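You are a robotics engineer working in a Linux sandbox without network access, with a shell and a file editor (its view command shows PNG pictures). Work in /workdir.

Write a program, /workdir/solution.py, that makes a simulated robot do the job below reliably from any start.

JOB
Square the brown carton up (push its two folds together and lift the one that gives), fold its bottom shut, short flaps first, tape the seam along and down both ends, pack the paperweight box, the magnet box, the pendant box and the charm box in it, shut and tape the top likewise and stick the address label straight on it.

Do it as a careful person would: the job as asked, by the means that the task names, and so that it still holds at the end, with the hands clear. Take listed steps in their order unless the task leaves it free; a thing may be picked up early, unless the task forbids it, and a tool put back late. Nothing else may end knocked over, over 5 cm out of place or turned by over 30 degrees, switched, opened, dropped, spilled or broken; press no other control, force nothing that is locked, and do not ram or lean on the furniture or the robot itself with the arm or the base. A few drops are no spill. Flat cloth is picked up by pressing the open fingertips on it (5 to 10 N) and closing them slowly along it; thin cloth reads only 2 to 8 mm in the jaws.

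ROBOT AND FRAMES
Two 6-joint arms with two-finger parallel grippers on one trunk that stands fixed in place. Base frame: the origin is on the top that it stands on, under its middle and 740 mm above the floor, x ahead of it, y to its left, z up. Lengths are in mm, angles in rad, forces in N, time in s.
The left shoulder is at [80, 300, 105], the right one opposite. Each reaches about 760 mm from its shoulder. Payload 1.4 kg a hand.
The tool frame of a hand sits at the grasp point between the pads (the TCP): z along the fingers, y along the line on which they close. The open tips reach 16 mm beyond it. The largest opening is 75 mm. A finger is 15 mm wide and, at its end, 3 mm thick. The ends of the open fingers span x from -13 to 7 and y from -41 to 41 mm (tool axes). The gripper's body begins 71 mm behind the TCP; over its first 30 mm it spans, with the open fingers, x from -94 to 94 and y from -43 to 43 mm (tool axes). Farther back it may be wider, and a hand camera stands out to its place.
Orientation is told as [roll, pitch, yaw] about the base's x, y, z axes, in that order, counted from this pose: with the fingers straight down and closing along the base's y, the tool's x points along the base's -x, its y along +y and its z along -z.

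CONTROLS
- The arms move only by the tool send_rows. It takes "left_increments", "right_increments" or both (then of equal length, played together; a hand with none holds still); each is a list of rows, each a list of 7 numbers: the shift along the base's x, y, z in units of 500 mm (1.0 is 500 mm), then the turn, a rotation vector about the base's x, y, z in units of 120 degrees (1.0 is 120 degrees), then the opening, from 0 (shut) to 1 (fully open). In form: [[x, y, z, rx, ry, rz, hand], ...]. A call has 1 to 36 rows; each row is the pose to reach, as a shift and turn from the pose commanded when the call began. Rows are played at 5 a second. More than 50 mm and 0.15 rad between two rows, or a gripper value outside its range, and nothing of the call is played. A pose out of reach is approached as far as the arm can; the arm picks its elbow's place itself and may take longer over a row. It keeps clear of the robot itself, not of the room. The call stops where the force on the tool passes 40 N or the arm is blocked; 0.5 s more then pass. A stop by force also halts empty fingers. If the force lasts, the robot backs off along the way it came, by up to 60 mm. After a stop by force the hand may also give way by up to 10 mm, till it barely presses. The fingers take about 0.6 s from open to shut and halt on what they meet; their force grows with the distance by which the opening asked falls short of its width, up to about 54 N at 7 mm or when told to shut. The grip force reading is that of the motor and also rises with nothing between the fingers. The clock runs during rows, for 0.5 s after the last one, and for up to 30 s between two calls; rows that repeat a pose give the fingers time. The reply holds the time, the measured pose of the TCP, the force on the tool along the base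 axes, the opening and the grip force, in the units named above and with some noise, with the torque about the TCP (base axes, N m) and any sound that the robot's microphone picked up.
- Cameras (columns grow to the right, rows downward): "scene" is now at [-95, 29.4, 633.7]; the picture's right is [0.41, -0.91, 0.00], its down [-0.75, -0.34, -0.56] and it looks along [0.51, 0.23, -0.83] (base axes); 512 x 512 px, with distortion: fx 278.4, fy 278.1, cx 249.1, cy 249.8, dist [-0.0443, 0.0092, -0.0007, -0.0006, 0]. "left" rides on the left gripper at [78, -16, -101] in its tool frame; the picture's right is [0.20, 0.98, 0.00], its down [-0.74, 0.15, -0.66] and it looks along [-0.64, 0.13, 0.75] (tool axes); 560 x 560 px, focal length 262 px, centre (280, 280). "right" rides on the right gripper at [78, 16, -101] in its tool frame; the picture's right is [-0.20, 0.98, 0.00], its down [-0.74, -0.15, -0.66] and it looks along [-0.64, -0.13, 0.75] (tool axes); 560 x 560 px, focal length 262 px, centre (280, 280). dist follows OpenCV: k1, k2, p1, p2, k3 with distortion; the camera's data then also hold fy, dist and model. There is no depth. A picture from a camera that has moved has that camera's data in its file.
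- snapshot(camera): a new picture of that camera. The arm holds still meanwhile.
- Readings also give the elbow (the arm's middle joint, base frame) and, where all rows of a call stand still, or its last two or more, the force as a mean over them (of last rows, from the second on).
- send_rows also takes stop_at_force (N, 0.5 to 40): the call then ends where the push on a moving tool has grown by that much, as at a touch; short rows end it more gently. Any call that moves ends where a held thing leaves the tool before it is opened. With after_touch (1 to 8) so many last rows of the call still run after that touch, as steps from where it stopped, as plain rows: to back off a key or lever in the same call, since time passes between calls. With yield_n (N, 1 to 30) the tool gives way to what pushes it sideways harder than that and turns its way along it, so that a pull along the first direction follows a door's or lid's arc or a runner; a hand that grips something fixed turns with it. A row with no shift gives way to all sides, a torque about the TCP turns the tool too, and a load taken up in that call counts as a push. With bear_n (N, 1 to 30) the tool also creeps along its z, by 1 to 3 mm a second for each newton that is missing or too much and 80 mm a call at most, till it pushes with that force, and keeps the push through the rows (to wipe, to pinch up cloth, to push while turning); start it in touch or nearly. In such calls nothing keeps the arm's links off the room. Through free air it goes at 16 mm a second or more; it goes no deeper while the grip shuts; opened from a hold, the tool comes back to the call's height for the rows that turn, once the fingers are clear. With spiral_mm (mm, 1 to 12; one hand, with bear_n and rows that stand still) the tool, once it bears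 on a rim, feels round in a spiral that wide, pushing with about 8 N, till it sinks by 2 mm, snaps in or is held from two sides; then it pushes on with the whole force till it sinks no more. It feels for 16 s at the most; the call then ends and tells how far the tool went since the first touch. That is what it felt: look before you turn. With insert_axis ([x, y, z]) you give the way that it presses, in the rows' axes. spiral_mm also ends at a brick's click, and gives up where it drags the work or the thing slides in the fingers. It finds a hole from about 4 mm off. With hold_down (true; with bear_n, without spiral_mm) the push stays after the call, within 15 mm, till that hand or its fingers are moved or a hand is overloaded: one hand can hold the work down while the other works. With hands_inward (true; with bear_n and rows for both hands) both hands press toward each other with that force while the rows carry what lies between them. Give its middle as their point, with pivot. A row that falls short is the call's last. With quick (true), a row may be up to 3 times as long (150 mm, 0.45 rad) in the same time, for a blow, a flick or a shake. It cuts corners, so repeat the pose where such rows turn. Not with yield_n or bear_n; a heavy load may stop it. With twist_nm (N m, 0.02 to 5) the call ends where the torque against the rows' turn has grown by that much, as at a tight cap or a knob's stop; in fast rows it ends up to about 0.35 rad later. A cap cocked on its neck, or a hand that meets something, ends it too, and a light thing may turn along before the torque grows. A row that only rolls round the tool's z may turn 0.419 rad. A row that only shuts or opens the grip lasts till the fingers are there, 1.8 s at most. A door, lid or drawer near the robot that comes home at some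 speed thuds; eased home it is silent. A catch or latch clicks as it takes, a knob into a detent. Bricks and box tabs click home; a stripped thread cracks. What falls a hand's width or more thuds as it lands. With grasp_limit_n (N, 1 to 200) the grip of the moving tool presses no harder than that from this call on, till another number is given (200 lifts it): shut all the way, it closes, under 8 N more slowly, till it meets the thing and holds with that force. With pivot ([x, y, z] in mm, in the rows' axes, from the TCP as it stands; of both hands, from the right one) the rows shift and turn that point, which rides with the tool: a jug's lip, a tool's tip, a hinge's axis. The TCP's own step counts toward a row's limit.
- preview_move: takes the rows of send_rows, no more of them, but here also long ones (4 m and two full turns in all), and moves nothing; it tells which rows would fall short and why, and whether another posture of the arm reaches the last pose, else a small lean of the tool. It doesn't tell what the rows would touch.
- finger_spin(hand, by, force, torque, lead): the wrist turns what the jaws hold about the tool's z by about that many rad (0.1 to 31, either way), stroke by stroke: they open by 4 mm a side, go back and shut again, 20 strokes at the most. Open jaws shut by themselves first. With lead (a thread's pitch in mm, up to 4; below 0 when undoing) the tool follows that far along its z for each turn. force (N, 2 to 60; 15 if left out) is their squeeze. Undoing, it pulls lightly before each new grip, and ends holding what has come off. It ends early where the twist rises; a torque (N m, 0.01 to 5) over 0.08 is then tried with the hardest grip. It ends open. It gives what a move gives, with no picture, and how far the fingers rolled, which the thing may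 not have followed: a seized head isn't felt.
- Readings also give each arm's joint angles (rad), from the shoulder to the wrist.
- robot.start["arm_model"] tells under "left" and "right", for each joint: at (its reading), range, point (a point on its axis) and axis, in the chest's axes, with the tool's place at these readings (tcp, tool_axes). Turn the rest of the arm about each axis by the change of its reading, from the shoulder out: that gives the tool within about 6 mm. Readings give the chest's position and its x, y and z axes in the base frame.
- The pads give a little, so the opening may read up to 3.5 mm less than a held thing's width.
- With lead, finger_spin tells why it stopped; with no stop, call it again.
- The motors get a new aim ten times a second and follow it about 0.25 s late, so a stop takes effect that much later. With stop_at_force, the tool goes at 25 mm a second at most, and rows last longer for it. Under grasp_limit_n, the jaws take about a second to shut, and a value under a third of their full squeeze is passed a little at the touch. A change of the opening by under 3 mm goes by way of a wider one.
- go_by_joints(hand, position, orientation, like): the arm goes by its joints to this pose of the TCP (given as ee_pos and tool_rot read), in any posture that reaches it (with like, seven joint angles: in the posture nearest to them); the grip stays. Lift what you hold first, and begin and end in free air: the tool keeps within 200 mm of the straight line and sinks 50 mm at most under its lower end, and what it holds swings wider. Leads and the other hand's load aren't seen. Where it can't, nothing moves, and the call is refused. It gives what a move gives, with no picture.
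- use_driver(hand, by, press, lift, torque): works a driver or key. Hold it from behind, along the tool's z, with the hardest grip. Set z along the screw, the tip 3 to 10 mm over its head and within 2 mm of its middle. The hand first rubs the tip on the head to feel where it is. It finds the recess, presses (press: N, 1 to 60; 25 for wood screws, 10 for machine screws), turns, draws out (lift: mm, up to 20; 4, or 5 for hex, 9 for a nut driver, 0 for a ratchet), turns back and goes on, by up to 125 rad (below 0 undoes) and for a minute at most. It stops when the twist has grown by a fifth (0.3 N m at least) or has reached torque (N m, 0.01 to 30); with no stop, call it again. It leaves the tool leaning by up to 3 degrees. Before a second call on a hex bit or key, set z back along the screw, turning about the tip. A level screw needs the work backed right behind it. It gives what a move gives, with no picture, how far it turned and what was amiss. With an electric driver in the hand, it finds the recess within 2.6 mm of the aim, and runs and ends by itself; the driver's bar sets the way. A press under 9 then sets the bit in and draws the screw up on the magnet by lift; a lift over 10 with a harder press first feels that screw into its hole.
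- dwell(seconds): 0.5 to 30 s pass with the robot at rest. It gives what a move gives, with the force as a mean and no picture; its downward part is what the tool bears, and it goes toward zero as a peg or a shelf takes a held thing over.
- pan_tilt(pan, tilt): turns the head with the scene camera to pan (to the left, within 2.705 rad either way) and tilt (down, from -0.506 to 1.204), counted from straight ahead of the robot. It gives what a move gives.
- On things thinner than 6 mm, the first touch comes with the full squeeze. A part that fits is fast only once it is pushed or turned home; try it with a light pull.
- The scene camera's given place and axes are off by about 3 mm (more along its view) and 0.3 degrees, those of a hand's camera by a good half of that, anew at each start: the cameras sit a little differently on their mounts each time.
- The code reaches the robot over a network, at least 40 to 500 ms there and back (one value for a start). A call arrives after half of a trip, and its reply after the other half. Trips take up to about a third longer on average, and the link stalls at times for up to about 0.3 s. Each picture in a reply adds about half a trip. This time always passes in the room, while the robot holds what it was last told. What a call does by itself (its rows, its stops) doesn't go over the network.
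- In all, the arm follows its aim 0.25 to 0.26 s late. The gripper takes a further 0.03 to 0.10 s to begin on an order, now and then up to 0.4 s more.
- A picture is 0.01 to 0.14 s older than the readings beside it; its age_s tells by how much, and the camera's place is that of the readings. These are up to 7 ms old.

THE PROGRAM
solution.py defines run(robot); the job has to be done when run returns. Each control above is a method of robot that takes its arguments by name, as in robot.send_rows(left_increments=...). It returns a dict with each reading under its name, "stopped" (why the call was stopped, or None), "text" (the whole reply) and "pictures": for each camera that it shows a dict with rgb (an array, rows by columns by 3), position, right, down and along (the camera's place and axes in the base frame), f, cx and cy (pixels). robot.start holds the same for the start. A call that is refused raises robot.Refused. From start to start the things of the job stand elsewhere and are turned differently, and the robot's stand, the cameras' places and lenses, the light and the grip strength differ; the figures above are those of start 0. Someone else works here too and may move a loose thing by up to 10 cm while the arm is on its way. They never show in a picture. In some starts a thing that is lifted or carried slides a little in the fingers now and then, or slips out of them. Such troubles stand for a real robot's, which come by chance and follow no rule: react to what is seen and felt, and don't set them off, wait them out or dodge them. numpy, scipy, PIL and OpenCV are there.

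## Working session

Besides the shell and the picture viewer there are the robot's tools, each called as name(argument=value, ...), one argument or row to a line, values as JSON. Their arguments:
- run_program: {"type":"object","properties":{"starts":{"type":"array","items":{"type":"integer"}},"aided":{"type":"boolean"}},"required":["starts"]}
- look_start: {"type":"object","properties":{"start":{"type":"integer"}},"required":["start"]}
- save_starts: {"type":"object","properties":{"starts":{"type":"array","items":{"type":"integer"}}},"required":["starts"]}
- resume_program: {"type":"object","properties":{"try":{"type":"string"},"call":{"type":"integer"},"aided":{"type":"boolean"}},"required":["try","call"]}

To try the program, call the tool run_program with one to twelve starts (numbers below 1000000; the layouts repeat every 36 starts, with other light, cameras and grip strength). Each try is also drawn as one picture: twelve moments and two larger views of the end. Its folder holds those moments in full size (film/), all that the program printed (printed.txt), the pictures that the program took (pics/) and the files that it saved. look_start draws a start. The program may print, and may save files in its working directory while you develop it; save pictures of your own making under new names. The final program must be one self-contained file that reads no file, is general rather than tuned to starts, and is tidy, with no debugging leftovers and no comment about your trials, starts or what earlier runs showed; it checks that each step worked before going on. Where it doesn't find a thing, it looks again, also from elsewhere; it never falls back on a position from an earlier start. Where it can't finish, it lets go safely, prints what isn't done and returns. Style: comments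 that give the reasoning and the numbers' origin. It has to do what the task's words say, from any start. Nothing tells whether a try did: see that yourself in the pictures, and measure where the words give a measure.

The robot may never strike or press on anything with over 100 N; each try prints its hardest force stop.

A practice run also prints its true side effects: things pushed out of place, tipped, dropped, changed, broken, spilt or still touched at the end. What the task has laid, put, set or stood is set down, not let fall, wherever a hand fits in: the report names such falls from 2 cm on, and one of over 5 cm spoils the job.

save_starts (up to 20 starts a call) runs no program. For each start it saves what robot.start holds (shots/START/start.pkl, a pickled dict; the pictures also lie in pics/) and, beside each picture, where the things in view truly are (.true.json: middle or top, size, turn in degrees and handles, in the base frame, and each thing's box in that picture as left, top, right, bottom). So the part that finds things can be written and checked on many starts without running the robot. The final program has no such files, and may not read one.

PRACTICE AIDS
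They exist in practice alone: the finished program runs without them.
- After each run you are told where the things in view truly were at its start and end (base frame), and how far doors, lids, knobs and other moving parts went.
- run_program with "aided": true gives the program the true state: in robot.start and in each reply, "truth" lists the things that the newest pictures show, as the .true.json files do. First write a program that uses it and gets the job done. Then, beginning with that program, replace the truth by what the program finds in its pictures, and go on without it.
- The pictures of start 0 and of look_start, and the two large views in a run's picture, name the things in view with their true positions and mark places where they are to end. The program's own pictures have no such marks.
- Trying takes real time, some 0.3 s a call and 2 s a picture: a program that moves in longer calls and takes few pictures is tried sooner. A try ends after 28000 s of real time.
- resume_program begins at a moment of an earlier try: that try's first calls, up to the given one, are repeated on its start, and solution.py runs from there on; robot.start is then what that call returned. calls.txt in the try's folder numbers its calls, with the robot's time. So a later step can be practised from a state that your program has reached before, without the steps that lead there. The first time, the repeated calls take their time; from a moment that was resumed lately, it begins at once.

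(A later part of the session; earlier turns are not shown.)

```bash
cd /workdir && cat src/d_bench.py src/g_run.py
```

```text
# ---------------------------------------------------------------- the bench

FEET = [plain_block(NOMINAL_BASE[h], 0, 92, 200, 20) for h in HANDS] + [plain_block((0, 0), 0, 104, 104, 20)]


class Bench:
    """The robot, and where the things on the table were last seen."""

    def __init__(self, robot):
        self.arms = Arms(robot)
        self.eyes = Eyes(self.arms)
        self.pose, self.home = {}, {}       # home: where a thing that was moved out of its place belongs
        self.form = 'flat'                  # of the carton
        self.table = 600, -1000, 1000       # its front, right and left edge
        self.packed = []
        self.label_side = None              # from which side the label was pinched
        self.tries = 0                      # how often the present step has failed
        self.carrying = None                # the hand, the thing, the pose that it had, and the aim of the grip

    def kind(self, name):
        return KINDS[self.form if name == 'carton' else name]

    def note(self, name, pose):
        if name in GOODS:       # they start on the board, but may be moved or fall off it
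            off = 'board' in self.pose and self.arms.blocks['board'].gaps(vec([*pose[:2], 0, 0]))[0] > 0
            pose = np.r_[pose[:3], 0 if off else 8]
        self.pose[name] = np.array(pose, float)
        self.arms.blocks[name] = Block(self.kind(name).bulk(pose), pose[2])

    def forget(self, name):
        self.pose.pop(name, None)
        self.arms.blocks.pop(name, None)

    def release(self):
        """Notes that nothing is carried any more."""
        hand, self.carrying = self.carrying[0], None
        self.arms.load[hand], self.arms.held[hand] = None, NO_BALLS

    def room(self, block, but):
        """The gap between a block and the nearest foot or other thing."""
        others = FEET + [b for name, b in self.arms.blocks.items() if name != but]
        return min(b.gaps(block.floor()).min() for b in others)

    def look(self, camera, toward):
        if camera == 'scene':
            self.eyes.turn_head(.75 * np.sign(toward[1]) * (abs(toward[1]) > 330))
        return self.eyes.look(camera)

    def look_at_load(self, hand, *cameras):
        """Pictures in which what a hand holds doesn't count as a part of the robot."""
        balls, self.arms.held[hand] = self.arms.held[hand], NO_BALLS
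        pictures = [self.look(camera, self.arms.point(hand)) for camera in cameras]
        self.arms.held[hand] = balls
        return pictures

    def match(self, name, pictures, guess, trust=0):
        """Fits a thing to pictures. Things that stand on it, or could be taken for it, are left out."""
        kind = self.kind(name)
        unclear = {'card': ('board', 'gun', *GOODS), 'wood': ('carton', *GOODS), 'red': ('magnet box',),
                   'magnet box': ('gun',)}.get(kind.colour, ())
        others = [part for n in unclear if n in self.pose for part in self.kind(n).bulk(self.pose[n])]
        if name == 'board':     # in warm light the floor has the same colour
            front, right, left = self.table
            others += [slab(p, 0, 400, 400, 0, 0) for p in ((front + 195, guess[1]), (guess[0], right - 195), (guess[0], left + 195))]
        return fit(pictures, kind.colour, kind.shape, guess, kind.steps, others, kind.cells, trust)

    def hunt(self, name, pictures, least):
        """Whether these pictures show a thing anywhere on the table; its pose is noted."""
        kind, (front, right, left) = self.kind(name), self.table
        known = self.pose.get(name, vec(0, 0, 0, 8)[:len(kind.steps)])
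        origin = np.r_[0, 0, 0, known[3:]]
        parts = kind.shape(origin)
        layers = [(kind.colour, parts, [])] + [('dark', feeder_shape(origin), parts)] * (name == 'label')
        top = np.vstack(parts)[:, 2].max()
        for guess in search(pictures, top if top < 100 else top / 2, layers, (0, front, right, left)):
            turns = range(4 if top > 100 else 1)        # a tall thing's outline on a level says little about its heading
            pose, overlap = max((self.match(name, pictures, np.r_[guess + k * np.pi / 4 * UP, known[3:]]) for k in turns),
                                key=lambda match: match[1])
            if overlap > least and pose[0] < front and right < pose[1] < left:
                pose[2] = known[2] + wrap(pose[2] - known[2], kind.symmetry)
                self.note(name, pose)
                return True
        return False

    def find(self, name, pictures=()):
        """Searches for a thing: in these pictures, then with the free hands elsewhere and through their cameras."""
        chance = np.random.default_rng(2)
        for attempt in range(4):
            if pictures and self.hunt(name, pictures, self.kind(name).least - .04 * attempt):
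                return
            check(attempt < 3, f'the {name} is not to be seen')
            pictures = []
            for h in HANDS:
                if self.carrying and self.carrying[0] == h:
                    continue
                target = at(self.pose[name]) if name in self.pose and attempt < 2 else vec(250, SIDE[h] * 250 * attempt, 0)
                try:
                    for _, aim in self.eyes.viewpoints(h, target, attempt, chance) if attempt else ():
                        self.arms.travel(**{h: aim})
                        pictures.append(self.eyes.look(h))
                    self.arms.travel(**{h: PARK[h]})
                except Trouble:
                    pass
            pictures += self.eyes.look_round()

    def see(self, name, *cameras):
        """The pose of a thing, from a new look with the head and these hands."""
        pictures = [self.look(c, self.pose[name]) for c in ('scene', *cameras)]
        pose, overlap = self.match(name, pictures, self.pose[name])
        if overlap > self.kind(name).least:
            self.note(name, pose)
        else:
            self.find(name, pictures)
        return self.pose[name]

    def confirm(self, names, *cameras, within=15):
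        """A last look before things are touched, with the hands staying where they are: someone may have moved them."""
        pictures = [self.look(c, self.pose[names[0]]) for c in ('scene', *cameras)]
        for name in names:
            pose, overlap = self.match(name, pictures, self.pose[name], trust=1)
            moved = norm((pose - self.pose[name])[:3] / self.kind(name).steps[:3])
            check(moved < within and overlap > self.kind(name).least - .1, f'the {name} has moved')

    def box(self):
        """The middle of the standing carton's top, its heading, and unit vectors along and across its seam."""
        x, y, a = self.pose['carton'][:3]
        return vec(x, y, BODY if self.form == 'upright' else ON_FLAPS), a, heading(a), heading(a + np.pi / 2)

    def expect_flaps(self, long, short):
        self.note('carton', np.r_[self.pose['carton'][:3], long * DEG, long * DEG, short * DEG, self.pose['carton'][6]])

    def work_y(self):
        """The carton is worked on a little right of the middle, which suits the left hand's taping, but 140 mm
        (its half diagonal and a margin) from the things on either side."""
        spans = [(b.floor()[:, 1].min(), b.floor()[:, 1].max()) for n, b in self.arms.blocks.items() if n != 'carton']
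        right = max([-400] + [high for low, high in spans if low + high < 0])
        left = min([400] + [low for low, high in spans if low + high > 0])
        return float(np.clip(-30, right + 140, left - 140))


def get_bearings(bench):
    """Finds the things, then uses them as landmarks to learn where the cameras and the fingertips truly are."""
    arms, eyes = bench.arms, bench.eyes
    arms.blocks['unknown'] = plain_block((300, 0), 0, 440, 1700, 80)
    pictures = eyes.look_round()
    arms.move(**{h: arms.aim[h].but(50 * UP) for h in HANDS})
    arms.travel(**PARK)
    pictures += eyes.look_round()
    bench.table = table_edges(pictures)
    for name in ('gun', 'label', *GOODS, 'board', 'carton'):
        bench.find(name, pictures)
    if slot_side(pictures, bench.pose['carton']) < 0:
        bench.note('carton', bench.pose['carton'] + vec(0, 0, np.pi))
    for h in HANDS:
        pictures += eyes.tour(h, [at(bench.pose['board'], z=40), at(bench.pose['gun'], 37, 8, 45)])
        arms.travel(**{h: PARK[h]})
    eyes.adjust(pictures)
    del arms.blocks['unknown']
    for name in ('gun', 'label', *GOODS, 'board', 'carton'):
        pose, overlap = bench.match(name, pictures[:6], bench.pose[name])
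        bench.note(name, pose)


# ---------------------------------------------------------------- the job

STEPS = [('finding the things', get_bearings),
         ('making room', make_room),
         ('laying the flat carton in front', lay_flat_carton),
         ('squaring the carton up', square_up),
         ('standing it bottom up', stand_on_top_flaps),
         ('folding the short bottom flaps', fold_short_flaps),
         ('folding the long bottom flaps', shut),
         ('taping the bottom', tape),
         ('turning the carton upright', turn_upright),
         ('packing the goods', pack),
         ('folding the short top flaps', fold_short_flaps),
         ('folding the long top flaps', shut),
         ('taping the top', tape),
         ('sticking the label on', stick_label),
         ('putting the board and the gun back', tidy_up)]


def set_down(bench):
    """Lays what is carried back where it was taken from."""
    arms, (hand, name, pose, aim) = bench.arms, bench.carrying
    if arms.gap(hand) < 10 and name != 'label':         # it has slipped out, and is looked for from there
        bench.release()
        bench.note(name, pose)
    elif name == 'gun':
        put_gun(bench, pose)
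    else:
        arms.travel(**{hand: aim.but(90 * UP)})
        arms.move(**{hand: aim}, speed=70)
        arms.grip(hand, 75)
        bench.release()
        bench.note(name, pose)
        arms.move(**{hand: aim.but(90 * UP, gap=75)})


def clear_hands(bench, keep=None):
    """Ends all pressing, takes the hands out of the work and empties them, without letting anything fall."""
    arms = bench.arms
    for h in HANDS:
        pinches = arms.gap(h) > arms.aim[h].gap + 1 and not (bench.carrying and bench.carrying[0] == h)
        with contextlib.suppress(Trouble):
            arms.move(**{h: Aim(arms.point(h), arms.axes(h), min(arms.gap(h) + 12, 75) if pinches else None)}, rest=2)
    for h in HANDS * 2:         # one hand may have to go before the other can
        with contextlib.suppress(Trouble):
            arms.withdraw(h)
    if bench.carrying and bench.carrying[1] != keep:
        set_down(bench)
    arms.travel(**PARK)


def work(bench, steps):
    """Does the steps in their order. One that fails is begun again from empty hands and a new look at all things."""
    for done, (name, step) in enumerate(steps):
        for bench.tries in range(5):
            try:
                if bench.tries:
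                    clear_hands(bench, keep='label')        # it would stick wherever it was laid
                    for thing in list(bench.pose):
                        bench.see(thing)
                step(bench)
                break
            except (Trouble, bench.arms.robot.Refused) as trouble:
                print(f'While {name}: {trouble}.')
        else:
            try:
                clear_hands(bench)
            except (Trouble, bench.arms.robot.Refused) as trouble:
                print(f'While letting go: {trouble}.')
            print('Not done:', '; '.join(name for name, _ in steps[done:]) + '.')
            return


def run(robot):
    work(Bench(robot), STEPS)
```

```bash
cd /workdir && cat src/e_carton.py
```

```text
# ---------------------------------------------------------------- sliding flat things

def drag(bench, names, fingertips, way, z, force):
    """Slides a flat thing of height z through a list of poses. fingertips(pose) gives the aims that press on it."""
    arms = bench.arms

    def stage(pose, height=z, push=0):
        return {h: a.but(height * UP, push=-push * UP) for h, a in fingertips(pose).items()}

    arms.travel(**stage(way[0], z + 75))
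    arms.settle(LEVEL, **stage(way[0], z + 55))
    bench.confirm(names, *fingertips(way[0]))
    bench.home.setdefault(names[0], way[0])
    arms.follow(stage(way[0]), stage(way[0], push=force / 2), speed=80)
    check(all(arms.point(h)[2] < z + 12 for h in fingertips(way[0])), 'a finger has landed on something else')
    arms.follow(*(stage(pose, push=force) for pose in way), speed=90)
    goal = stage(way[-1], push=force)
    for _ in range(2):          # the drag bends the arms back by 10 to 20 mm
        arms.move(**{h: arms.aim[h].but((a.p - arms.point(h)) * LEVEL) for h, a in goal.items()}, speed=80)
    arms.move(**{h: a.but(p=arms.point(h), push=0 * X) for h, a in goal.items()})
    arms.move(**stage(way[-1], z + 75))


def slide_board(bench, goal):
    """With goods on it, the board is pressed by the shut fingers in the gap between them, and may turn as it likes.
    Empty, it is pressed by the open fingers, which also turn it."""
    arms = bench.arms
    for attempt in range(4):
        goods = [name for name in GOODS if name in bench.pose]
        for name in goods:
            bench.see(name)
        start = bench.see('board').copy()
        end = np.r_[goal[:2], start[2] if goods else goal[2]]
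        if norm(start[:2] - end[:2]) < 18 and abs(start[2] - end[2]) < 10 * DEG:
            return
        check(attempt < 3, 'the board does not slide')

        def fingertips(pose, x, y, k):
            return {'right': Aim(at(pose, x, y), down(pose[2] + k * np.pi / 2), 0 if goods else 75)}

        def cost(spot):
            aim = fingertips(start, *spot)['right']
            finger = np.array([(*aim.but(30 * UP).p - back * aim.R[:, 0], 0) for back in (0, 20)])     # it flares backward
            gap = min([30] + [arms.blocks[name].gaps(finger).min() for name in goods])
            return 10 * (30 - gap) ** 2 + norm(spot[:2]) ** 2 / 2 + arms.crowding(
                *({'right': fingertips(p, *spot)['right'].but(8 * UP)} for p in (start, end)), touching=('board', *GOODS))

        spot = min(((x, y, k) for x in range(-12, 13, 6) for y in range(-12, 13, 6) for k in range(4)), key=cost)
        drag(bench, ['board', *goods], lambda pose: fingertips(pose, *spot), [start, end], 8, 14)       # at 4 N only the fingers slide
        bench.note('board', end)
        for name in goods:
            bench.note(name, bench.pose[name][:3] + (end - start) * LEVEL)


def fold_tips(pose, lean=42):
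    """Fingertips on the table 14 mm outside the flat carton's folds, leaning in. The left jaws, one above the
    other, are 7 mm open to catch the fold that gives."""
    a = pose[2]
    return {'left': Aim(at(pose, FLAT / 2 + 14, 0, 3), down(a + 285 * DEG, 45 * DEG, a + 195 * DEG), 7),
            'right': Aim(at(pose, -FLAT / 2 - 14, 0, 2), down(a - 115 * DEG, lean * DEG, a - 25 * DEG), 0)}


def lay_flat_carton(bench):
    """Slides the flat carton in front of the robot, with the fold that gives on the left."""
    arms = bench.arms

    def tightness(pose, *size):
        return 10 * max(20 - bench.room(plain_block(pose, pose[2], *size, 11), 'carton'), 0) ** 2

    goal = min((vec(x, y, np.pi / 2) for x in (285, 305) for y in range(-260, 141, 20)),
               key=lambda p: tightness(p, FLAT, OPEN) + arms.crowding(fold_tips(p), touching=('carton',)) + abs(p[1] + 40) + p[0])
    for attempt in range(9):
        start = bench.see('carton').copy()
        to_turn = wrap(goal[2] - start[2])
        if norm(start[:2] - goal[:2]) < 20 and abs(to_turn) < 6 * DEG:
            return
        check(attempt < 8, 'the flat carton does not slide into place')
        end = np.r_[goal[:2], start[2] + np.clip(to_turn, -45 * DEG, 45 * DEG)]
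        if abs(to_turn) > 25 * DEG:         # it is turned where its corners have room to swing
            end[:2] = min(((x, y) for x in (285, 305, 325) for y in range(-260, 141, 20)), key=lambda p: norm(p - goal[:2]) + sum(
                tightness(vec(*p, a), FLAT, OPEN) for a in np.linspace(start[2], start[2] + to_turn, 7)))
        far = norm(end[:2] - start[:2]) > 120       # then it first comes away from its neighbours
        way = [start, np.r_[(start[:2] + end[:2]) / 2, start[2] + (end[2] - start[2]) * (0 if far else .5)], end]

        def fingertip(hand, pose, x, y, yaw):
            p = at(pose, x, y)
            return Aim(p, down(bearing(hand, p) + yaw, .25, bearing(hand, p)), 0)

        def stages(**spots):
            return [{h: fingertip(h, pose, *spot).but(11 * UP) for h, spot in spots.items()} for pose in way]

        spots = [(x, y, yaw) for x in (-130, -65, 0, 65, 130) for y in (-90, 0, 90) for yaw in (-1.2, 0, 1.2)]
        own = {h: {spot: arms.crowding(*stages(**{h: spot}), touching=('carton',), alone=True) for spot in spots} for h in HANDS}
        pairs = sorted(((l, r) for l in spots for r in spots if norm(vec(*l[:2]) - r[:2]) > 180),
                       key=lambda p: own['left'][p[0]] + own['right'][p[1]] + norm(np.add(*p)[:2]) + 20 * abs(np.array(p)[:, 2]).sum())
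        pair = min(pairs[:60], key=lambda p: arms.crowding(*stages(left=p[0], right=p[1]), touching=('carton',)) // 30)
        drag(bench, ['carton'], lambda pose: {h: fingertip(h, pose, *spot) for h, spot in zip(HANDS, pair)}, way, 10, 8)
        bench.note('carton', end)


# ---------------------------------------------------------------- squaring the carton up

def open_carton(bench):
    """Pushes the folds together and lifts the left one, till the short walls stand upright."""
    arms, pose = bench.arms, bench.pose['carton']
    tips, u = fold_tips(pose, 12), heading(pose[2])
    arms.travel(**{h: a.but(60 * UP) for h, a in tips.items()})
    extra = arms.settle(LEVEL, **{h: a.but(20 * UP) for h, a in tips.items()})
    bench.confirm(['carton'], within=10)
    arms.move(**{h: a.but(extra[h], push=-2 * UP) for h, a in tips.items()}, speed=80)
    left, right = (tips[h].but(p=arms.point(h)) for h in HANDS)
    check(max(left.p[2], right.p[2]) < 9, 'a finger has landed on the carton')

    # The right finger slides the carton till its other fold is between the left jaws. It stands steeply for that,
    # or it would dig into the table, and only then leans out of the rising wall's way.
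    arms.move(left=left.but(push=-2 * UP), right=[right.but(push=-1.5 * UP), right.but(36 * u, push=u - 1.5 * UP)], speed=50)
    tips = fold_tips(pose)
    arms.move(right=tips['right'].but(p=arms.point('right'), push=2 * u - 5 * UP), rest=1)
    left, right = (tips[h].but(p=arms.point(h)) for h in HANDS)
    shut = norm(left.p - right.p)
    check(abs(shut - FLAT - 8) < 14, 'the folds are not between the fingers')
    drift = max(bench.work_y() - 40 - (right.p + LONG / 2 * u)[1], 0) * Y        # into the left hand's easy reach

    def stage(angle, force, lift):
        shift = drift * np.clip((angle - 30) / 60, 0, 1)
        fold = left.p + 140 * ((np.cos(angle * DEG) - 1) * u + np.sin(angle * DEG) * UP) + lift * UP
        push = force * unit(fold - right.p)
        return {'left': left.but(p=fold + shift, push=-push), 'right': right.but(shift, push=push - np.interp(angle, (0, 50), (7, 1)) * UP)}

    def closed_by():
        return shut - norm(arms.point('left') - arms.point('right'))

    arms.follow(stage(0, 10, 0))
    for force in (12, 16, 20, 24):      # the creases give at about 15 N
        arms.follow(stage(0, force, 25), speed=100)
        if closed_by() > 8:
            break
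    arms.follow(stage(30, 14, 4), speed=100)
    check(closed_by() > 12, 'the fold does not give')
    arms.follow(stage(50, 10, 4), stage(70, 8, 4), stage(90, 6, 4), speed=90)
    check(abs(norm(arms.point('left') - arms.point('right')) - np.hypot(LONG, SHORT)) < 27, 'the fold has slipped away')
    bench.form = 'tube'
    bench.note('carton', np.r_[(right.p + drift + (LONG / 2 + 12) * u)[:2], pose[2], np.pi / 2])


def corner_aim(pose, angle, push=0 * X, deep=7):
    """The left jaws astride the open carton's upper left corner, with its short walls at an angle in degrees."""
    toward = pose[2] + 195 * DEG
    R = down(toward + np.pi / 2, np.interp(angle, (100, 137), (40, 25)) * DEG, toward)
    return Aim(at(pose, LONG / 2 - 3 + 142 * np.cos(angle * DEG), 0, 2 + 142 * np.sin(angle * DEG)) + deep * R[:, 2], R, 30, push)


def set_creases(bench):
    """Card springs back, so the walls are bent on to 137 degrees, from where they come to rest about square."""
    arms, pose = bench.arms, bench.pose['carton']
    u = heading(pose[2])
    arms.move(left=corner_aim(pose, 100, -5 * UP - 2 * u, 10), speed=60)
    right = arms.aim['right'].but(push=0 * X)
    arms.move(right=[right.but(-15 * u + 10 * UP), right.but(-45 * u + 60 * UP), right.but(-130 * u + 110 * UP)])
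    arms.move(left=[corner_aim(pose, angle, -4 * UP - 1.5 * u) for angle in (112, 124, 137)], speed=60, rest=1)
    arms.move(left=[corner_aim(pose, 115, deep=0), corner_aim(pose, 95, deep=-20), corner_aim(pose, 95, deep=-80)], speed=70)
    bench.note('carton', pose - vec(*25 * u[:2], 0, 0))


def square_up(bench):
    open_carton(bench)
    set_creases(bench)
    check(abs(bench.see('carton')[3] - np.pi / 2) < 22 * DEG, 'the carton has not stayed open')


# ---------------------------------------------------------------- turning the carton over

def plan_tumble(arms, start, ends, half, angles, rolls, bias):
    """The most convenient of the ends, and for each hand a list of aims with the directions in which they press.
    One hand turns the carton with two open fingertips; the other's shut tip is a pivot. A place is the point
    between the hands, the heading across their line, and how far the carton has been turned about it."""

    def aim_at(hand, place, roll, slant):
        point, (a, turned) = vec(*place[:3]), place[3:]
        e, n, s = heading(a), heading(a + np.pi / 2), SIDE[hand]
        inward = -s * unit(2 * half * n + bias * turn(turned * DEG * n) @ UP)
        if roll is None:
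            return Aim(point - half * inward, down(a, slant[0] * DEG, a - s * slant[1] * DEG), 0), inward
        R = turn((roll + turned) * DEG * n) @ frame(-s * n * np.cos(slant * DEG) + e * np.sin(slant * DEG), e)
        return Aim(point - (half + 7.5 * abs(np.sin(slant * DEG))) * inward, R, 50), inward     # on the tips' edges

    @functools.lru_cache(None)
    def cost(hand, spot, roll, slant, out):
        aim, inward = aim_at(hand, (*spot, 0), roll, slant)
        return arms.crowding({hand: aim.but(-out * inward)}, touching=('carton',), alone=True)

    def plan(hand, roll, places):
        """A turning hand may slant anew at each place, about its two tips; the pivot keeps one lean."""
        slants = list(itertools.product((55, 45), (75, 55))) if roll is None else (9, -4, 22, -17, 35, -30)
        costs = np.array([[3 * i + cost(hand, place[:4], roll and roll + place[4], slant, 25 * (place in (places[0], places[-1])))
                           for i, slant in enumerate(slants)] for place in places])
        best = [costs.sum(0).argmin()] * len(places) if roll is None else costs.argmin(1)
        return costs[range(len(places)), best].sum(), [(hand, place, roll, slants[i]) for place, i in zip(places, best)]

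    options = []
    for end, (active, passive), angle, away in itertools.product(ends, (HANDS, HANDS[::-1]), angles, (14, 20)):
        # High enough for the corners, 167 mm out, to clear the table; the turning hand points away from its foot.
        middle = 335, end[1], 183, SIDE[active] * away * DEG
        places = [(*start, 0), (*start + 25 * np.eye(4)[2], 0), *((*middle, angle * k / 6) for k in range(7)),
                  (*end + 25 * np.eye(4)[2], angle), (*end, angle)]
        pivot_cost, pivot = plan(passive, None, places)
        for roll in rolls:
            if 10 < roll + angle < 230:     # the wrist's range
                turning_cost, turning = plan(active, roll, places)
                options.append((pivot_cost + turning_cost + 3 * away, end, {active: turning, passive: pivot}))
    print('tumble', [(round(o[0]), *[(h, w[0][2], round(w[-1][1][4]), round(w[3][1][3] / DEG), int(o[1][1])) for h, w in o[2].items()][0]) for o in sorted(options, key=lambda o: o[0])[:4]])  #DEV
    _, end, ways = min(options, key=lambda option: option[0])
    return end, {h: [aim_at(*step) for step in way] for h, way in ways.items()}


def tumble(bench, start, ends, half, angles, rolls, squeeze, bias=0.):
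    """Clamps the carton by its left and right wall, half mm from its middle, turns it by one of the angles (degrees)
    about the line between the hands, and sets it down at one of the ends, which it returns. With the left hand
    higher by bias, the squeeze keeps the creases open."""
    arms, squeeze = bench.arms, squeeze + 2 * min(bench.tries, 2)
    end, ways = plan_tumble(arms, start, ends, half, angles, rolls, bias)
    last = len(ways['left']) - 1

    def stage(k, force=0., out=0., rise=0.):
        return {h: way[k][0].but(rise * UP - out * way[k][1], push=force * way[k][1] + .5 * UP * (0 < k < last))
                for h, way in ways.items()}

    def spread():
        return norm(arms.point('left') - arms.point('right')) - norm(stage(0)['left'].p - stage(0)['right'].p)

    arms.travel(**stage(0, out=28))
    arms.settle(**stage(0, out=14))
    bench.confirm(['carton'])
    arms.follow(stage(0, 2), speed=60)
    out = np.clip(spread() / 2, -6, 6)
    arms.follow(stage(0, squeeze, out))
    squeezed = spread()
    check(abs(squeezed) < 16, 'the carton is not between the hands')
    arms.follow(*(stage(k, squeeze, out) for k in range(1, last)), speed=110)
    held = abs(spread() - squeezed) < 14
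    arms.follow(stage(last, squeeze, out, -3), speed=50, rest=1)
    arms.follow(stage(last, 0, out), stage(last, 0, 32, 12), speed=80)
    check(held, 'the carton has slipped from the hands')
    return end


def stand_on_top_flaps(bench):
    """Turns the open carton so that its bottom flaps, which lie away from the robot, point up. It is held above its
    middle and toward these flaps, for the hands to clear the table before and after. The two open fingertips lie
    across their wall more than along it, which keeps the carton square."""
    x, y, a, slope = bench.pose['carton']
    over, ahead = 24, 16
    z = (SHORT + CARD) / 2 + over
    ends = [vec(305 - over, y, OPEN / 2 + ahead, 0) for y in bench.work_y() + vec(0, -20, -45)]
    ends = ends[:1] + [end for end in ends[1:] if bench.room(plain_block((305, end[1]), 0, SHORT, LONG, 0), 'carton') > 25]
    end = tumble(bench, vec(*at((x, y, a), z / np.tan(slope), -ahead, z), a - np.pi / 2), ends, (LONG + CARD) / 2,
                 [-90], range(135, 226, 15), 9, 12)
    bench.form = 'upturned'
    bench.note('carton', (end[0] + over, end[1], np.pi / 2, 0, 0, 0, 0))
    bench.arms.travel(**PARK)
    bench.see('carton')


def turn_upright(bench):
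    """Turns the carton from its top flaps onto its taped bottom. It is held just above the flaps' hinges."""
    bench.see('carton')
    top, a, _, _ = bench.box()
    z = 98
    ends = [vec(310, bench.work_y() + dy, ON_FLAPS - z, 0) for dy in (0, 35)]
    end = tumble(bench, vec(*top[:2], z, a), ends, (SHORT + CARD) / 2, [180, -180], range(15, 226, 15), 7)
    bench.form = 'upright'
    bench.note('carton', (*end[:2], 0, 0, 0, 0, 0))
    bench.arms.travel(**PARK)
    bench.see('carton')


def swing(bench, goal):
    """Pinches a standing long flap and slides the carton to a pose. The hand keeps its lean, or it would tilt it."""
    arms = bench.arms
    for attempt in range(3):
        start = bench.pose['carton'][:3].copy()
        if norm(start[:2] - goal[:2]) < 18 and abs(start[2] - goal[2]) < 5 * DEG:
            return
        check(attempt < 2 or norm((start - goal) * vec(1, 1, 200)) < 45, 'the carton does not turn into place')
        height = bench.box()[0][2] + 42

        def way(side, flip, lean, gap=0):
            return [Aim(at(pose, 0, side * SHORT / 2, height), down(pose[2] + flip, lean), gap)
                    for pose in np.linspace(start, goal, 5)]

        options = [(h, side, flip, lean * DEG) for h in HANDS for side in (1, -1) for flip in (0, np.pi) for lean in (0, 15, 30, 45)]
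        hand, *grip = min(options, key=lambda o: 50 * o[3] + arms.crowding(
            *({o[0]: aim} for aim in way(*o[1:])[::2] + [a.back(65) for a in way(*o[1:], 60)[::4]]), touching=('carton',), alone=True))
        other = HANDS[hand == 'left']
        arms.travel(**{other: PARK[other], hand: way(*grip, 60)[0].back(65)})
        arms.move(**{hand: way(*grip, 60)[0]}, speed=100)
        arms.grip(hand, 0)
        pinched = arms.gap(hand) > .8
        if pinched:
            arms.move(**{hand: way(*grip)[1:]})
            arms.settle(LEVEL, **{hand: way(*grip)[-1]})
            bench.note('carton', np.r_[goal, bench.pose['carton'][3:]])
        arms.grip(hand, 40)
        arms.move(**{hand: arms.aim[hand].back(65)})
        bench.see('carton')


# ---------------------------------------------------------------- folding the flaps

def flap_aim(hinge, out, angle, radius, R, force, off):
    """A shut fingertip over the outer face of a flap that is folded by an angle in degrees; out is its outward side."""
    face = np.cos(angle * DEG) * out + np.sin(angle * DEG) * UP
    return Aim(hinge + radius * (np.cos(angle * DEG) * UP - np.sin(angle * DEG) * out) + off * face, R, 0, -force * face)


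def short_flaps(bench, pose, angles, force=0., off=0., radius=54):
    """Both hands on the short flaps, each at its angle. They push with the very tips, since the fingers' backs are
    slippery, and with the straight flanks outward, so that the grippers pass edgewise between the long flaps."""
    return {h: flap_aim(at(pose, SIDE[h] * LONG / 2, 0, bench.box()[0][2] - 5), SIDE[h] * heading(pose[2]), angle, radius,
                        down(pose[2] + np.pi * (h == 'left'), np.interp(angle, (0, 90, 130, 172), (58, 45, 33, 3)) * DEG), force, off + 6)
            for h, angle in zip(HANDS, np.broadcast_to(angles, 2))}


def fold_short_flaps(bench):
    """A crease springs back by about 40 %, and the long flaps jam on short ones that stand over 10 degrees open.
    So the short flaps are pushed far down into the carton. That is done one at a time, for the wrists to pass, while
    the other hand steadies the carton, pressing near its own flap's hinge. Goods under the left flap stop it at
    about 120 degrees."""
    arms, pose = bench.arms, bench.pose['carton']

    def aim(hand, angle, force=0., radius=54):
        return short_flaps(bench, pose, angle, force, 0, radius)[hand]

    arms.travel(**short_flaps(bench, pose, 0, off=24))
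    bench.confirm(['carton'])
    arms.follow(*(short_flaps(bench, pose, *step) for step in ((0, 0), (20, 2), (45, 2.5), (70, 2.5), (90, 3))), speed=70)
    depth = {}
    for h, other in (HANDS, HANDS[::-1]):
        arms.move(**{other: [aim(other, 65, 0, 42), aim(other, 65, 2, 26), aim(other, 90, 7, 26)]}, speed=80)
        angles = (90, 105, 120, 135) if bench.packed and h == 'left' else (90, 105, 125, 145, 160, 172)
        arms.move(**{h: [aim(h, 65, 0, 42)] * (h == 'right') + [aim(h, angle, 3) for angle in angles]}, speed=70, rest=1)
        depth[h] = bench.box()[0][2] - 5 - arms.point(h)[2] + 25 * (angles[-1] < 150)
        arms.move(**{h: [aim(h, angle) for angle in angles[-2::-1]]}, speed=90)
    arms.follow(short_flaps(bench, pose, 65), short_flaps(bench, pose, 30, off=30), speed=90)
    arms.move(**{h: arms.aim[h].but(50 * UP + SIDE[h] * 50 * Y) for h in HANDS})
    bench.expect_flaps(0, 85)
    check(min(depth.values()) > 25, 'a short flap has not gone down')
    check(bench.see('carton')[5] > 55 * DEG, 'the short flaps stand open')


def fold_long_flaps(bench):
    """The creases need 7 N to come flat, and then rest about half open."""
    arms = bench.arms
    top, a, e, n = bench.box()

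    def aim(hand, angle, force=0., off=0.):
        out = SIDE[hand] * n
        along = -UP - out * np.tan(np.interp(angle, (0, 90), (56, 43)) * DEG) + .18 * (hand == 'right') * e
        return flap_aim(top - 2 * UP + SHORT / 2 * out, out, angle, 52, frame(along, -e), force, off + 4)

    def fold(*hands):
        """Halfway first, which bends the arm by no more than 14 N if the flap jams on a short one."""
        arms.move(**{h: [aim(h, *step) for step in ((0, 0), (20, 2), (58, 3.5))] for h in hands}, speed=70)
        if max(norm(arms.point(h) - arms.aim[h].p) for h in hands) > 24:
            arms.move(**{h: aim(h, 0, off=30) for h in hands})
            raise Trouble('a long flap jams on a short one')
        arms.move(**{h: [aim(h, 72, 4.5), aim(h, 92, 7)] for h in hands}, speed=70, rest=1)

    if bench.packed:
        # The far short flap could not be overbent, so the left jaws go astride the left long flap: the inner finger
        # holds the short flap down while the right long flap closes over it, and the outer one backs the carton.
        astride = Aim(top + 62 * e + 48 * n - 9 * UP, down(a), 50, -2 * UP)
        above = astride.but(100 * UP + 22 * n, push=0 * X)
        arms.travel(left=above, right=aim('right', 0, off=25))
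        arms.move(left=[above.but(-50 * UP - 6 * n), astride.but(10 * n), astride], speed=70)
        try:
            fold('right')
        finally:
            arms.move(left=[above.but(-70 * UP - 7 * n), above])
        arms.travel(left=aim('left', 0, off=25))
        fold('left')
    else:
        arms.travel(**{h: aim(h, 0, off=28) for h in HANDS})
        fold(*HANDS)
    heights = [arms.point(h)[2] - top[2] for h in HANDS]
    arms.move(**{h: [aim(h, 85), aim(h, 60), aim(h, 30, off=30), aim(h, 30, off=30).back(60)] for h in HANDS}, speed=90)
    bench.expect_flaps(47, 87)
    check(min(bench.see('carton')[3:5]) > 25 * DEG and max(heights) < 14, 'a long flap has not gone down')


def shut(bench):
    """Folds the upper end shut, short flaps first, and leaves the seam heading 15 degrees left of straight ahead,
    where the left arm reaches both its ends with the tape gun."""
    swing(bench, vec(295, bench.work_y(), 15 * DEG))
    fold_long_flaps(bench)
```

```bash
cd /workdir && cat src/f_tools.py
```

```text
# ---------------------------------------------------------------- picking up and putting down

def pick_up(bench, hand, name, grip, widths, squeeze):
    """Grips a thing from above at the aim grip(pose) and lifts it. It is looked at from close by at the last
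    moment, since it may have been moved."""
    arms = bench.arms
    for _ in range(4):
        before = bench.pose[name].copy()
        aim = grip(before)
        arms.travel(**{hand: aim.but(100 * UP + 35 * aim.R[:, 0])})      # the camera looks to the tool's -x
        if norm((bench.see(name, hand) - before)[:3] * vec(1, 1, 100)) < 25:
            break
    aim = grip(bench.pose[name])
    arms.travel(**{hand: aim.but(75 * UP)})
    extra = arms.settle(LEVEL, **{hand: aim.but(50 * UP)})[hand]
    arms.move(**{hand: aim.but(extra)}, speed=70)
    miss = aim.p - arms.point(hand)
    check(abs(miss[2]) < 12, f'a finger has landed on the {name}')
    arms.move(**{hand: aim.but(extra + miss)}, rest=1)
    arms.grip(hand, 0, grasp_limit_n=squeeze)
    check(widths[0] < arms.gap(hand) < widths[1], f'the {name} is not in the jaws')
    bench.carrying = hand, name, bench.pose[name], aim.but(gap=0)
    bench.forget(name)


def gun_grip(pose):
    """The handle is gripped at its front end, next to the gun's centre of weight, with the tool's x to the roller."""
    return Aim(at(pose, *GUN_GRIP[:2], 12), down(pose[2] + np.pi), 60)


def gun_in_tool(points, slip=np.zeros(4)):
    """Points of the gun in the tool frame; slip is its shift in the jaws and its turn about their closing line."""
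    return (points - GUN_GRIP) * vec(1, -1, -1) @ turn(slip[3] * Y).T + slip[:3]


GUN_BALLS = np.array([(77 + 26 * np.cos(t), -26 + 26 * np.sin(t), 0, 33) for t in np.arange(8) * np.pi / 4]
                     + [(x, y, z, 16) for x, y in ((181, 32), (168, 5)) for z in (-12, 12)]
                     + [(145, 10, 0, 30), (-30, 0, 0, 16), (-65, 0, 0, 16), (-100, 0, 0, 16)])


def take_gun(bench):
    arms = bench.arms
    pick_up(bench, 'left', 'gun', gun_grip, (13, 27), NO_LIMIT)
    bench.home.setdefault('gun', bench.carrying[2])
    arms.load['left'], arms.held['left'] = (4.5, vec(45, 0, 0)), GUN_BALLS
    arms.move(left=bench.carrying[3].but(110 * UP))


def gun_slip(bench):
    """How the gun sits in the jaws, from its red parts as the left hand's camera and the head's see them."""
    p, R = chain('left', bench.arms.joints('left'))[:2]
    slip, overlap = fit(bench.look_at_load('left', 'left', 'scene'), 'red', lambda slip: [p + gun_in_tool(part, slip) @ R.T for part in GUN_RED],
                        np.zeros(4), (1, .3, 1, .012), cells=(4, 2))
    check(overlap > .5, 'the gun is not in the hand')
    return slip


def put_gun(bench, pose):
    arms, aim = bench.arms, gun_grip(pose).but(gap=0)
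    slip = gun_slip(bench)
    aim = aim.but(R=aim.R @ turn(-slip[3] * Y), at=TIP + slip[:3])
    arms.travel(left=aim.but(100 * UP))
    extra = arms.settle(LEVEL, left=aim.but(20 * UP))['left']
    arms.move(left=aim.but(extra - 2 * UP), speed=50)
    bench.release()
    arms.move(left=aim.but(extra), rest=1)
    arms.grip('left', 60)
    bench.note('gun', pose)
    arms.move(left=aim.but(100 * UP, gap=60))
    bench.see('gun', 'left')


def make_room(bench):
    """The carton needs the middle of the table. The board is slid toward the right edge, and a gun that lies there
    is laid aside to the left; both go back at the end."""
    arms, (front, right, left) = bench.arms, bench.table
    if arms.blocks['board'].floor()[:, 1].max() > -300:
        slide_board(bench, vec(min(320, front - 70), max(right + 70, -450)))     # its middle stays 70 mm from the edges
    if arms.blocks['gun'].floor()[:, 1].min() < 200:
        def cost(pose):
            body = gun_shape(pose, [GUN_ROLL, slab((125, -35), 0, 58, 56, 2, 56)])       # the handle may overhang
            edge = (vec(front, left) - np.vstack(body)[:, :2].max(0)).min()
            room = bench.room(Block(gun_bulk(pose), pose[2]), 'gun')
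            return 10 * max(18 - min(edge, room), 0) ** 2 + max(480 - pose[1], 0)

        places = sorted((vec(x, y, a * DEG) for x in range(200, 341, 20) for y in range(260, 521, 10) for a in (170, 180, 190, 200)), key=cost)
        place = min(places[:20], key=lambda pose: cost(pose) + arms.crowding({'left': gun_grip(pose)}, touching=('gun',)))
        take_gun(bench)
        put_gun(bench, place)


# ---------------------------------------------------------------- taping

def hold_shut(bench):
    """The right fingers land on the two half-open long flaps, and close in on the seam as they press them flat.
    They stand over the far half of the seam, turned to keep the arm off the gun's way."""
    arms = bench.arms
    top, a, e, n = bench.box()

    def aim(height, gap, yaw, force):
        return Aim(top + 60 * e + height * UP, down(a + yaw * DEG, 36 * DEG), gap, -force * UP, vec(7, 0, 16))

    arms.travel(right=aim(70, 75, 30, 0))
    extra = arms.settle(LEVEL, right=aim(58, 75, 30, 0))['right']
    arms.move(right=[aim(*step).but(extra) for step in ((35, 75, 30, 3), (15, 60, 40, 8), (0, 52, 50, 16))], speed=60, rest=1)
    check(abs(arms.point('right', arms.aim['right'].at)[2] - top[2]) < 11, 'the flaps are not held down')
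    bench.expect_flaps(90, 90)
    check(min(bench.see('carton')[3:5]) > 70 * DEG, 'a long flap stands open')
    return arms.aim['right']


def let_go_of_top(bench):
    aim, n = bench.arms.aim['right'].but(push=0 * X), bench.box()[3]
    bench.arms.move(right=[aim.but(30 * UP), aim.but(70 * UP - 130 * n)])


def roll_tape(bench):
    """Rolls the tape up the near wall, along the seam and down the far wall, and cuts it there. The roller's place
    is told along the seam and above the top; the gun's pitch is the angle of its handle over the seam's far end."""
    arms = bench.arms
    hold = hold_shut(bench)
    top, a, e, n = bench.box()
    roller, wall = gun_in_tool(GUN_ROLLER), (LONG + CARD) / 2 + ROLLER_RADIUS

    def gun(x, z, pitch, push=0 * X):
        return Aim(top + x * e + z * UP, frame(-n, -np.cos(pitch * DEG) * e - np.sin(pitch * DEG) * UP), 0, push, roller)

    def where():
        d = arms.point('left', roller) - top
        return d @ e, d[2]

    # The tape's loose end takes hold from 5 N on, and the roll is heard as it unwinds.
    arms.travel(left=gun(-wall - 35, 40, 95))
    roller = gun_in_tool(GUN_ROLLER, gun_slip(bench))
    arms.settle(left=gun(-wall - 24, -58, 100))
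    for force in (6.5, 8.5):
        arms.heard()
        arms.move(left=gun(-wall, -58, 100, force * e), right=hold.but(push=hold.push - .4 * force * e), speed=50, rest=2)
        near = where()[0]
        check(abs(near + wall) < 20, 'the roller has missed the near wall')
        arms.move(left=gun(near, -6, 100, force * e), speed=40)
        if 'rip' in arms.heard():
            break
        arms.move(left=[gun(near - 24, -10, 100), gun(near - 24, -58, 100)], right=hold, speed=80)
    else:
        raise Trouble('the tape does not take hold')

    # The roller climbs on against the wall till it comes over the edge; pushed down before, it would shove the carton.
    # It lands 15 mm from the edge, since the tape bridges only short hops.
    for z in range(0, 49, 8):
        arms.move(left=gun(near, z, 100, 4.5 * e + 2 * UP), speed=50)
        if where()[0] > near + 22:
            break
    x, z = where()
    check(x > near + 15, 'the roller has not come over the edge')
    arms.move(left=gun(near + 26, min(z, 15), 100, -7 * UP), right=hold, speed=50)
    level = where()[1]
    check(level > -2, 'the roller is not on the top')
    arms.move(left=gun(near + 60, level, 92, e - 8 * UP), speed=40)

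    # The tape now holds the flaps, and the right hand moves behind the roller.
    let_go_of_top(bench)
    arms.move(left=[gun(-30, level, 70, e - 8 * UP), gun(48, level, 55, e - 8 * UP)], speed=60)
    hold = Aim(top - 55 * e - 25 * n, down(a + 75 * DEG, 30 * DEG), 30, -12 * UP)
    arms.move(right=[hold.but(50 * UP - 100 * n, push=0 * X), hold.but(30 * UP, push=0 * X)], by_joints=True)
    arms.move(right=hold, speed=60)
    arms.move(left=gun(98, level, 50, -8 * UP), speed=50)
    check('rip' in arms.heard(), 'no tape has come off along the seam')

    # Round the far edge in the air, then pressed to the wall from just under the edge on.
    arms.move(left=[gun(98, level + 10, 50), gun(wall + 14, level + 8, 45), gun(wall + 14, -12, 35), gun(wall + 14, -32, 33)], speed=60)
    z = where()[1]
    check(z < -12, 'the roller has not come round the far edge')
    arms.move(left=gun(wall - 2, z, 30, -7 * e), right=hold.but(push=-15 * UP + 3 * e), speed=50, rest=2)
    far = where()[0]
    arms.move(left=[gun(far, -82, 28, -7 * e), gun(far, -67, 44, -7 * e)], speed=40)

    # From a pitch of 51 degrees on the blade is on the tape. The roller comes up a little, or the roll would bear
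    # on the carton's edge instead.
    for z, pitch, force in ((-62, 52, 7), (-58, 56, 8), (-53, 60, 9), (-48, 65, 10), (-56, 50, 10)):
        arms.heard()
        arms.move(left=gun(far, z, pitch, -force * e), speed=40, rest=1)
        if 'snap' in arms.sounds:
            break
    arms.move(left=gun(far, z, 45), right=hold)
    arms.heard()
    arms.move(left=[gun(far + 25, z, 45), gun(far + 25, 50, 60)])
    let_go_of_top(bench)
    check('rip' not in arms.heard(), 'the tape is not cut')


def tape_shows(picture, line, across):
    """Whether there is tape all along a line of points. It is 48 mm wide, and redder than the card beside it by
    0.1 or, where it gleams, lighter."""
    log = picture.sample(picture.log, line[:, None] + vec(-44, -38, -10, 10, 38, 44)[:, None] * across)
    over = np.median(log[:, 2:4], 1) - np.median(log[:, [0, 1, 4, 5]], 1)
    return np.maximum(over[:, 0] - over[:, 1], over[:, 0] / 2).min() > .04


def inspect_tape(bench):
    """The head sees the seam and the near wall; the hand that gets farthest round looks at the far wall."""
    arms = bench.arms
    check(min(bench.see('carton')[3:5]) > 70 * DEG, 'the tape does not hold the flaps')
    top, _, e, n = bench.box()
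    near, far = (top + s * (LONG + CARD) / 2 * e - vec(22, 30, 38)[:, None] * UP for s in (-1, 1))
    picture = bench.look('scene', top)
    check(tape_shows(picture, top + np.arange(-84, 85, 21)[:, None] * e, n), 'the seam is not taped')
    check(tape_shows(picture, near, n), 'the tape does not go down the near end')
    hand, aim = max(((h, aim) for h in HANDS for _, aim in bench.eyes.viewpoints(h, far[1], 40, arms.chance)),
                    key=lambda view: unit(view[1].p - far[1]) @ e)
    arms.travel(**{hand: aim})
    picture = bench.eyes.look(hand)
    arms.travel(**PARK)
    check(tape_shows(picture, far, n), 'the tape does not go down the far end')


def tape(bench):
    take_gun(bench)
    roll_tape(bench)
    put_gun(bench, bench.carrying[2])
    inspect_tape(bench)


# ---------------------------------------------------------------- packing

GOOD_GRIP = 14      # mm of a good between the fingers: the hand's camera rests on a flap with the tips 42 mm up


def slot_aim(pose, side, x, y, z, gap=0):
    """The right hand in the carton, its jaws along the seam and its camera out over the long flap on one side."""
    return Aim(at(pose, x, side * y, z), down(pose[2] - side * np.pi / 2), gap)


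def packing_pose(bench):
    """The heading at which the right wrist can turn to both sides of the carton, and both hands fold its short flaps."""
    return min((vec(x, bench.work_y(), a * DEG) for x in (280, 295) for a in range(50, 76, 5)), key=lambda pose: bench.arms.crowding(
        *({'right': slot_aim(pose, side, x, 40, z)} for side in (1, -1) for x, z in ((50, 40), (-30, 85), (0, 150))),
        short_flaps(bench, pose, 0), short_flaps(bench, pose, (130, 172)), touching=('carton',), alone=True))


def pack_one(bench, name):
    """Two goods go along each long wall, as far toward the far end as the gripper's body allows. That leaves
    the near end free for overbending its short flap."""
    arms = bench.arms
    side, (x0, x1) = 1 - 2 * (len(bench.packed) // 2), ((30, 50), (-30, -12))[len(bench.packed) % 2]

    def grips(pose):
        return [Aim(at(pose, z=pose[3] + 40 - GOOD_GRIP) - 8 * heading(a), down(a), 75) for a in pose[2] + np.arange(4) * np.pi / 2]

    def grip(pose):
        return min(grips(pose), key=lambda aim: 10 * abs(reach('right', aim)[0][5]) + arms.crowding(
            {'right': aim}, {'right': aim.but(100 * UP + 35 * aim.R[:, 0])}, touching=(name, 'board')))

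    pose = bench.see('carton')
    pick_up(bench, 'right', name, grip, (46, 60), 22)       # the full squeeze would crack a box
    arms.held['right'] = np.array([(x - 8, y, 36 - GOOD_GRIP, 22) for x in (-13, 13) for y in (-13, 13)], float)
    arms.move(right=bench.carrying[3].but(90 * UP))
    arms.travel(right=slot_aim(pose, side, x0 / 2, 30, 225))
    arms.move(right=[slot_aim(pose, side, x0 / 2, 34, 160), slot_aim(pose, side, x0, 40, 110)], speed=100)
    arms.move(right=[slot_aim(pose, side, x0, 46, 85), slot_aim(pose, side, x1, 45, 54), slot_aim(pose, side, x1, 45, 38)], speed=60, rest=1)
    check(arms.point('right')[2] < 62, f'the {name} does not go down into the carton')
    arms.grip('right', 62)
    bench.release()
    bench.packed.append(name)
    arms.move(right=[slot_aim(pose, side, x1, 44, 90, 62), slot_aim(pose, side, x1 / 2, 38, 150, 50),
                     slot_aim(pose, side, 0, 30, 205, 50)], speed=100)


def pack(bench):
    if not bench.packed:
        swing(bench, packing_pose(bench))
    bench.arms.travel(left=PARK['left'])
    for name in GOODS:
        if name not in bench.packed:
            pack_one(bench, name)
    bench.arms.travel(right=PARK['right'])
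    bench.arms.grip('right', 50, grasp_limit_n=NO_LIMIT)
    bench.see('carton')


# ---------------------------------------------------------------- the label

def label_grip(pose, side, z, pitch, gap, x=47, y=18):
    """The jaws, one above the other, reach 20 mm over a side of the label's free end, with their straight flank
    toward the rest of it. The fingers point down by pitch degrees."""
    along = np.cos(pitch * DEG) * heading(pose[2] + side * np.pi / 2) - np.sin(pitch * DEG) * UP
    return Aim(at(pose, x, -side * y, z), frame(along, -heading(pose[2])), gap)


def over_carton(bench, side, z, gap=0, x=45):
    """The left hand holding the label z mm over the middle of the carton's top, along the seam."""
    top, a, _, _ = bench.box()
    return label_grip((*top[:2], a + np.pi * (side > 0)), side, top[2] + z, 3, gap, x, 15)


def hanging_label(bench, side):
    """Where the head's camera sees the label that hangs from the left hand; the last number is its droop."""
    top, a, _, _ = bench.box()
    z = bench.arms.point('left')[2]

    def shape(pose):
        return [np.array([at(pose, s * LABEL_LENGTH / 2 * np.cos(pose[3]), t * LABEL_WIDTH / 2, z + (s - 1) * LABEL_LENGTH / 2 * np.sin(pose[3]))
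                          for s in (-1, 1) for t in (-1, 1)])]

    pose, overlap = fit(bench.look_at_load('left', 'scene'), 'white', shape, vec(*top[:2], a + np.pi * (side > 0), .15), (1, 1, .02, .04))
    check(overlap > .6, 'the label is not in the hand')
    return pose


def take_label(bench):
    """Pinches the label from whichever side suits the arm, lifts it off the feeder and brings it over the carton."""
    arms = bench.arms

    def cost(side, pitch):
        grip = label_grip(bench.pose['label'], side, FEEDER_TOP + 2, pitch, 30)
        aims = (grip, grip.but(-15 * grip.R[:, 0]), grip.but(-15 * grip.R[:, 0] + 50 * UP).back(45), grip.but(140 * UP),
                over_carton(bench, side, 22))
        return pitch + arms.crowding(*({'left': aim} for aim in aims), touching=('label', 'carton'), alone=True)

    for _ in range(3):
        before = bench.pose['label'].copy()
        side, pitch = min(((s, p) for s in (1, -1) for p in (22, 30, 38, 14)), key=lambda option: cost(*option))
        arms.travel(right=PARK['right'], left=label_grip(before, side, FEEDER_TOP + 2, pitch, 30, 62).back(45).but(50 * UP))
        pose = bench.see('label', 'left').copy()
        if norm((pose - before) * vec(1, 1, 100)) < 20:
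            break
    grip = label_grip(pose, side, FEEDER_TOP + 2, pitch, 30)
    extra = arms.settle(left=grip.but(15 * heading(pose[2])).back(40))['left']
    arms.move(left=grip.but(15 * heading(pose[2]) + extra * UP), speed=60)
    arms.settle(left=grip.but(extra * UP), speed=50)
    arms.grip('left', 0)
    arms.move(left=[arms.aim['left'].but(z * UP) for z in (25, 90, 140)], speed=50)
    arms.held['left'] = np.array([(30, 0, 36, 40), (60, 0, 36, 50)], float)
    bench.carrying, bench.label_side = ('left', 'label', pose, grip.but(gap=0)), side
    arms.travel(left=over_carton(bench, side, 100))
    try:
        hanging_label(bench, side)
    except Trouble:
        bench.release()
        raise
    del bench.pose['label']         # its block stays, for the feeder


def label_press(bench, x, height=0):
    """The right fingers on the label, x mm from the middle away from the end by which it was held, or above that."""
    top, a, e, _ = bench.box()
    return Aim(top + bench.label_side * x * e + height * UP, down(a + np.pi / 2, 25 * DEG), 30, -7 * UP * (height == 0), vec(7, 0, 16))


def lay_label(bench):
    """Lines the label up by sight and lowers it. The right hand presses its far end on before the left lets go."""
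    arms, side = bench.arms, bench.label_side
    top, a, _, _ = bench.box()
    aim = over_carton(bench, side, 55)
    arms.travel(right=PARK['right'], left=aim.but(45 * UP))
    extra = arms.settle(left=aim)['left']
    bench.confirm(['carton'], within=12)
    pose = hanging_label(bench, side)
    straighten = turn(wrap(a - pose[2], np.pi) * UP)

    def straight(aim):
        return aim.but(p=top * LEVEL + straighten @ (aim.p + extra - at(pose)), R=straighten @ aim.R)

    arms.move(left=[straight(aim), straight(over_carton(bench, side, 26))], speed=40)
    arms.held['left'] = NO_BALLS
    arms.travel(right=label_press(bench, 35, 50))
    arms.move(right=label_press(bench, 35), speed=50, rest=3)
    arms.grip('left', 14)
    bench.release()
    arms.move(left=[straight(over_carton(bench, side, 22, 14, 85)), over_carton(bench, side, 100, 14, 85).back(20)], speed=40)
    arms.move(right=[label_press(bench, 35, 18), label_press(bench, 35, 50)])


def stick_label(bench):
    arms = bench.arms
    bench.see('carton')
    if 'label' in bench.pose:
        take_label(bench)
    if bench.carrying:
        lay_label(bench)
    arms.travel(left=PARK['left'], right=label_press(bench, 12, 50))
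    for x in (12, -14, -40):
        arms.move(right=[label_press(bench, x, 18), label_press(bench, x)], speed=70, rest=2)
        arms.move(right=label_press(bench, x, 18))
    arms.move(right=label_press(bench, -40, 70))
    arms.travel(**PARK)
    bench.see('carton')
    top, a, _, _ = bench.box()
    pose, overlap = fit([bench.look('scene', top)], 'white', lambda pose: label_shape(pose, BODY), vec(*top[:2], a), (1, 1, .02))
    check(overlap > .6 and abs(pose[2] - a) < 10 * DEG, 'the label is not straight on the carton')


# ---------------------------------------------------------------- tidying up

def shove_carton(bench):
    """Pushes the finished carton along the table, till the places of the board and the gun are free again."""
    arms = bench.arms
    homes = [Block(KINDS[name].bulk(pose), pose[2]) for name, pose in bench.home.items()
             if name != 'carton' and norm(pose[:2] - bench.pose[name][:2]) > 30]
    for attempt in range(3):
        pose = bench.see('carton').copy()

        def room(y):
            block = plain_block((pose[0], y), pose[2], LONG + CARD, SHORT + CARD, BODY)
            return min([bench.room(block, 'carton') + 15] + [home.gaps(block.floor()).min() for home in homes])

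        if room(pose[1]) > 15:
            return
        shift = min(np.arange(-350., 351, 10), key=lambda d: abs(d) + 20 * max(35 - room(pose[1] + d), 0))
        hand, s = HANDS[int(shift > 0)], np.sign(shift)
        push = Aim(at(pose, 0, -s * (SHORT + CARD) / 2, 55), down(pose[2] + s * np.pi / 2, 35 * DEG), 75)
        away = -s * heading(pose[2] + np.pi / 2)
        arms.travel(**{HANDS[hand == 'left']: PARK[HANDS[hand == 'left']], hand: push.but(25 * away + 70 * UP)})
        arms.move(**{hand: [push.but(20 * away), push]}, speed=80)
        arms.settle(LEVEL, **{hand: push.but(shift * Y)})
        arms.move(**{hand: [push.but(shift * Y + 20 * away), push.but(shift * Y + 40 * away + 90 * UP)]})
        bench.note('carton', pose + shift * np.eye(7)[1])


def tidy_up(bench):
    shove_carton(bench)
    if 'board' in bench.home:
        slide_board(bench, bench.home['board'])
    for _ in range(3):
        if norm((bench.see('gun') - bench.home['gun']) * vec(1, 1, 100)) > 25:
            take_gun(bench)
            put_gun(bench, bench.home['gun'])
    bench.arms.travel(**PARK)
```

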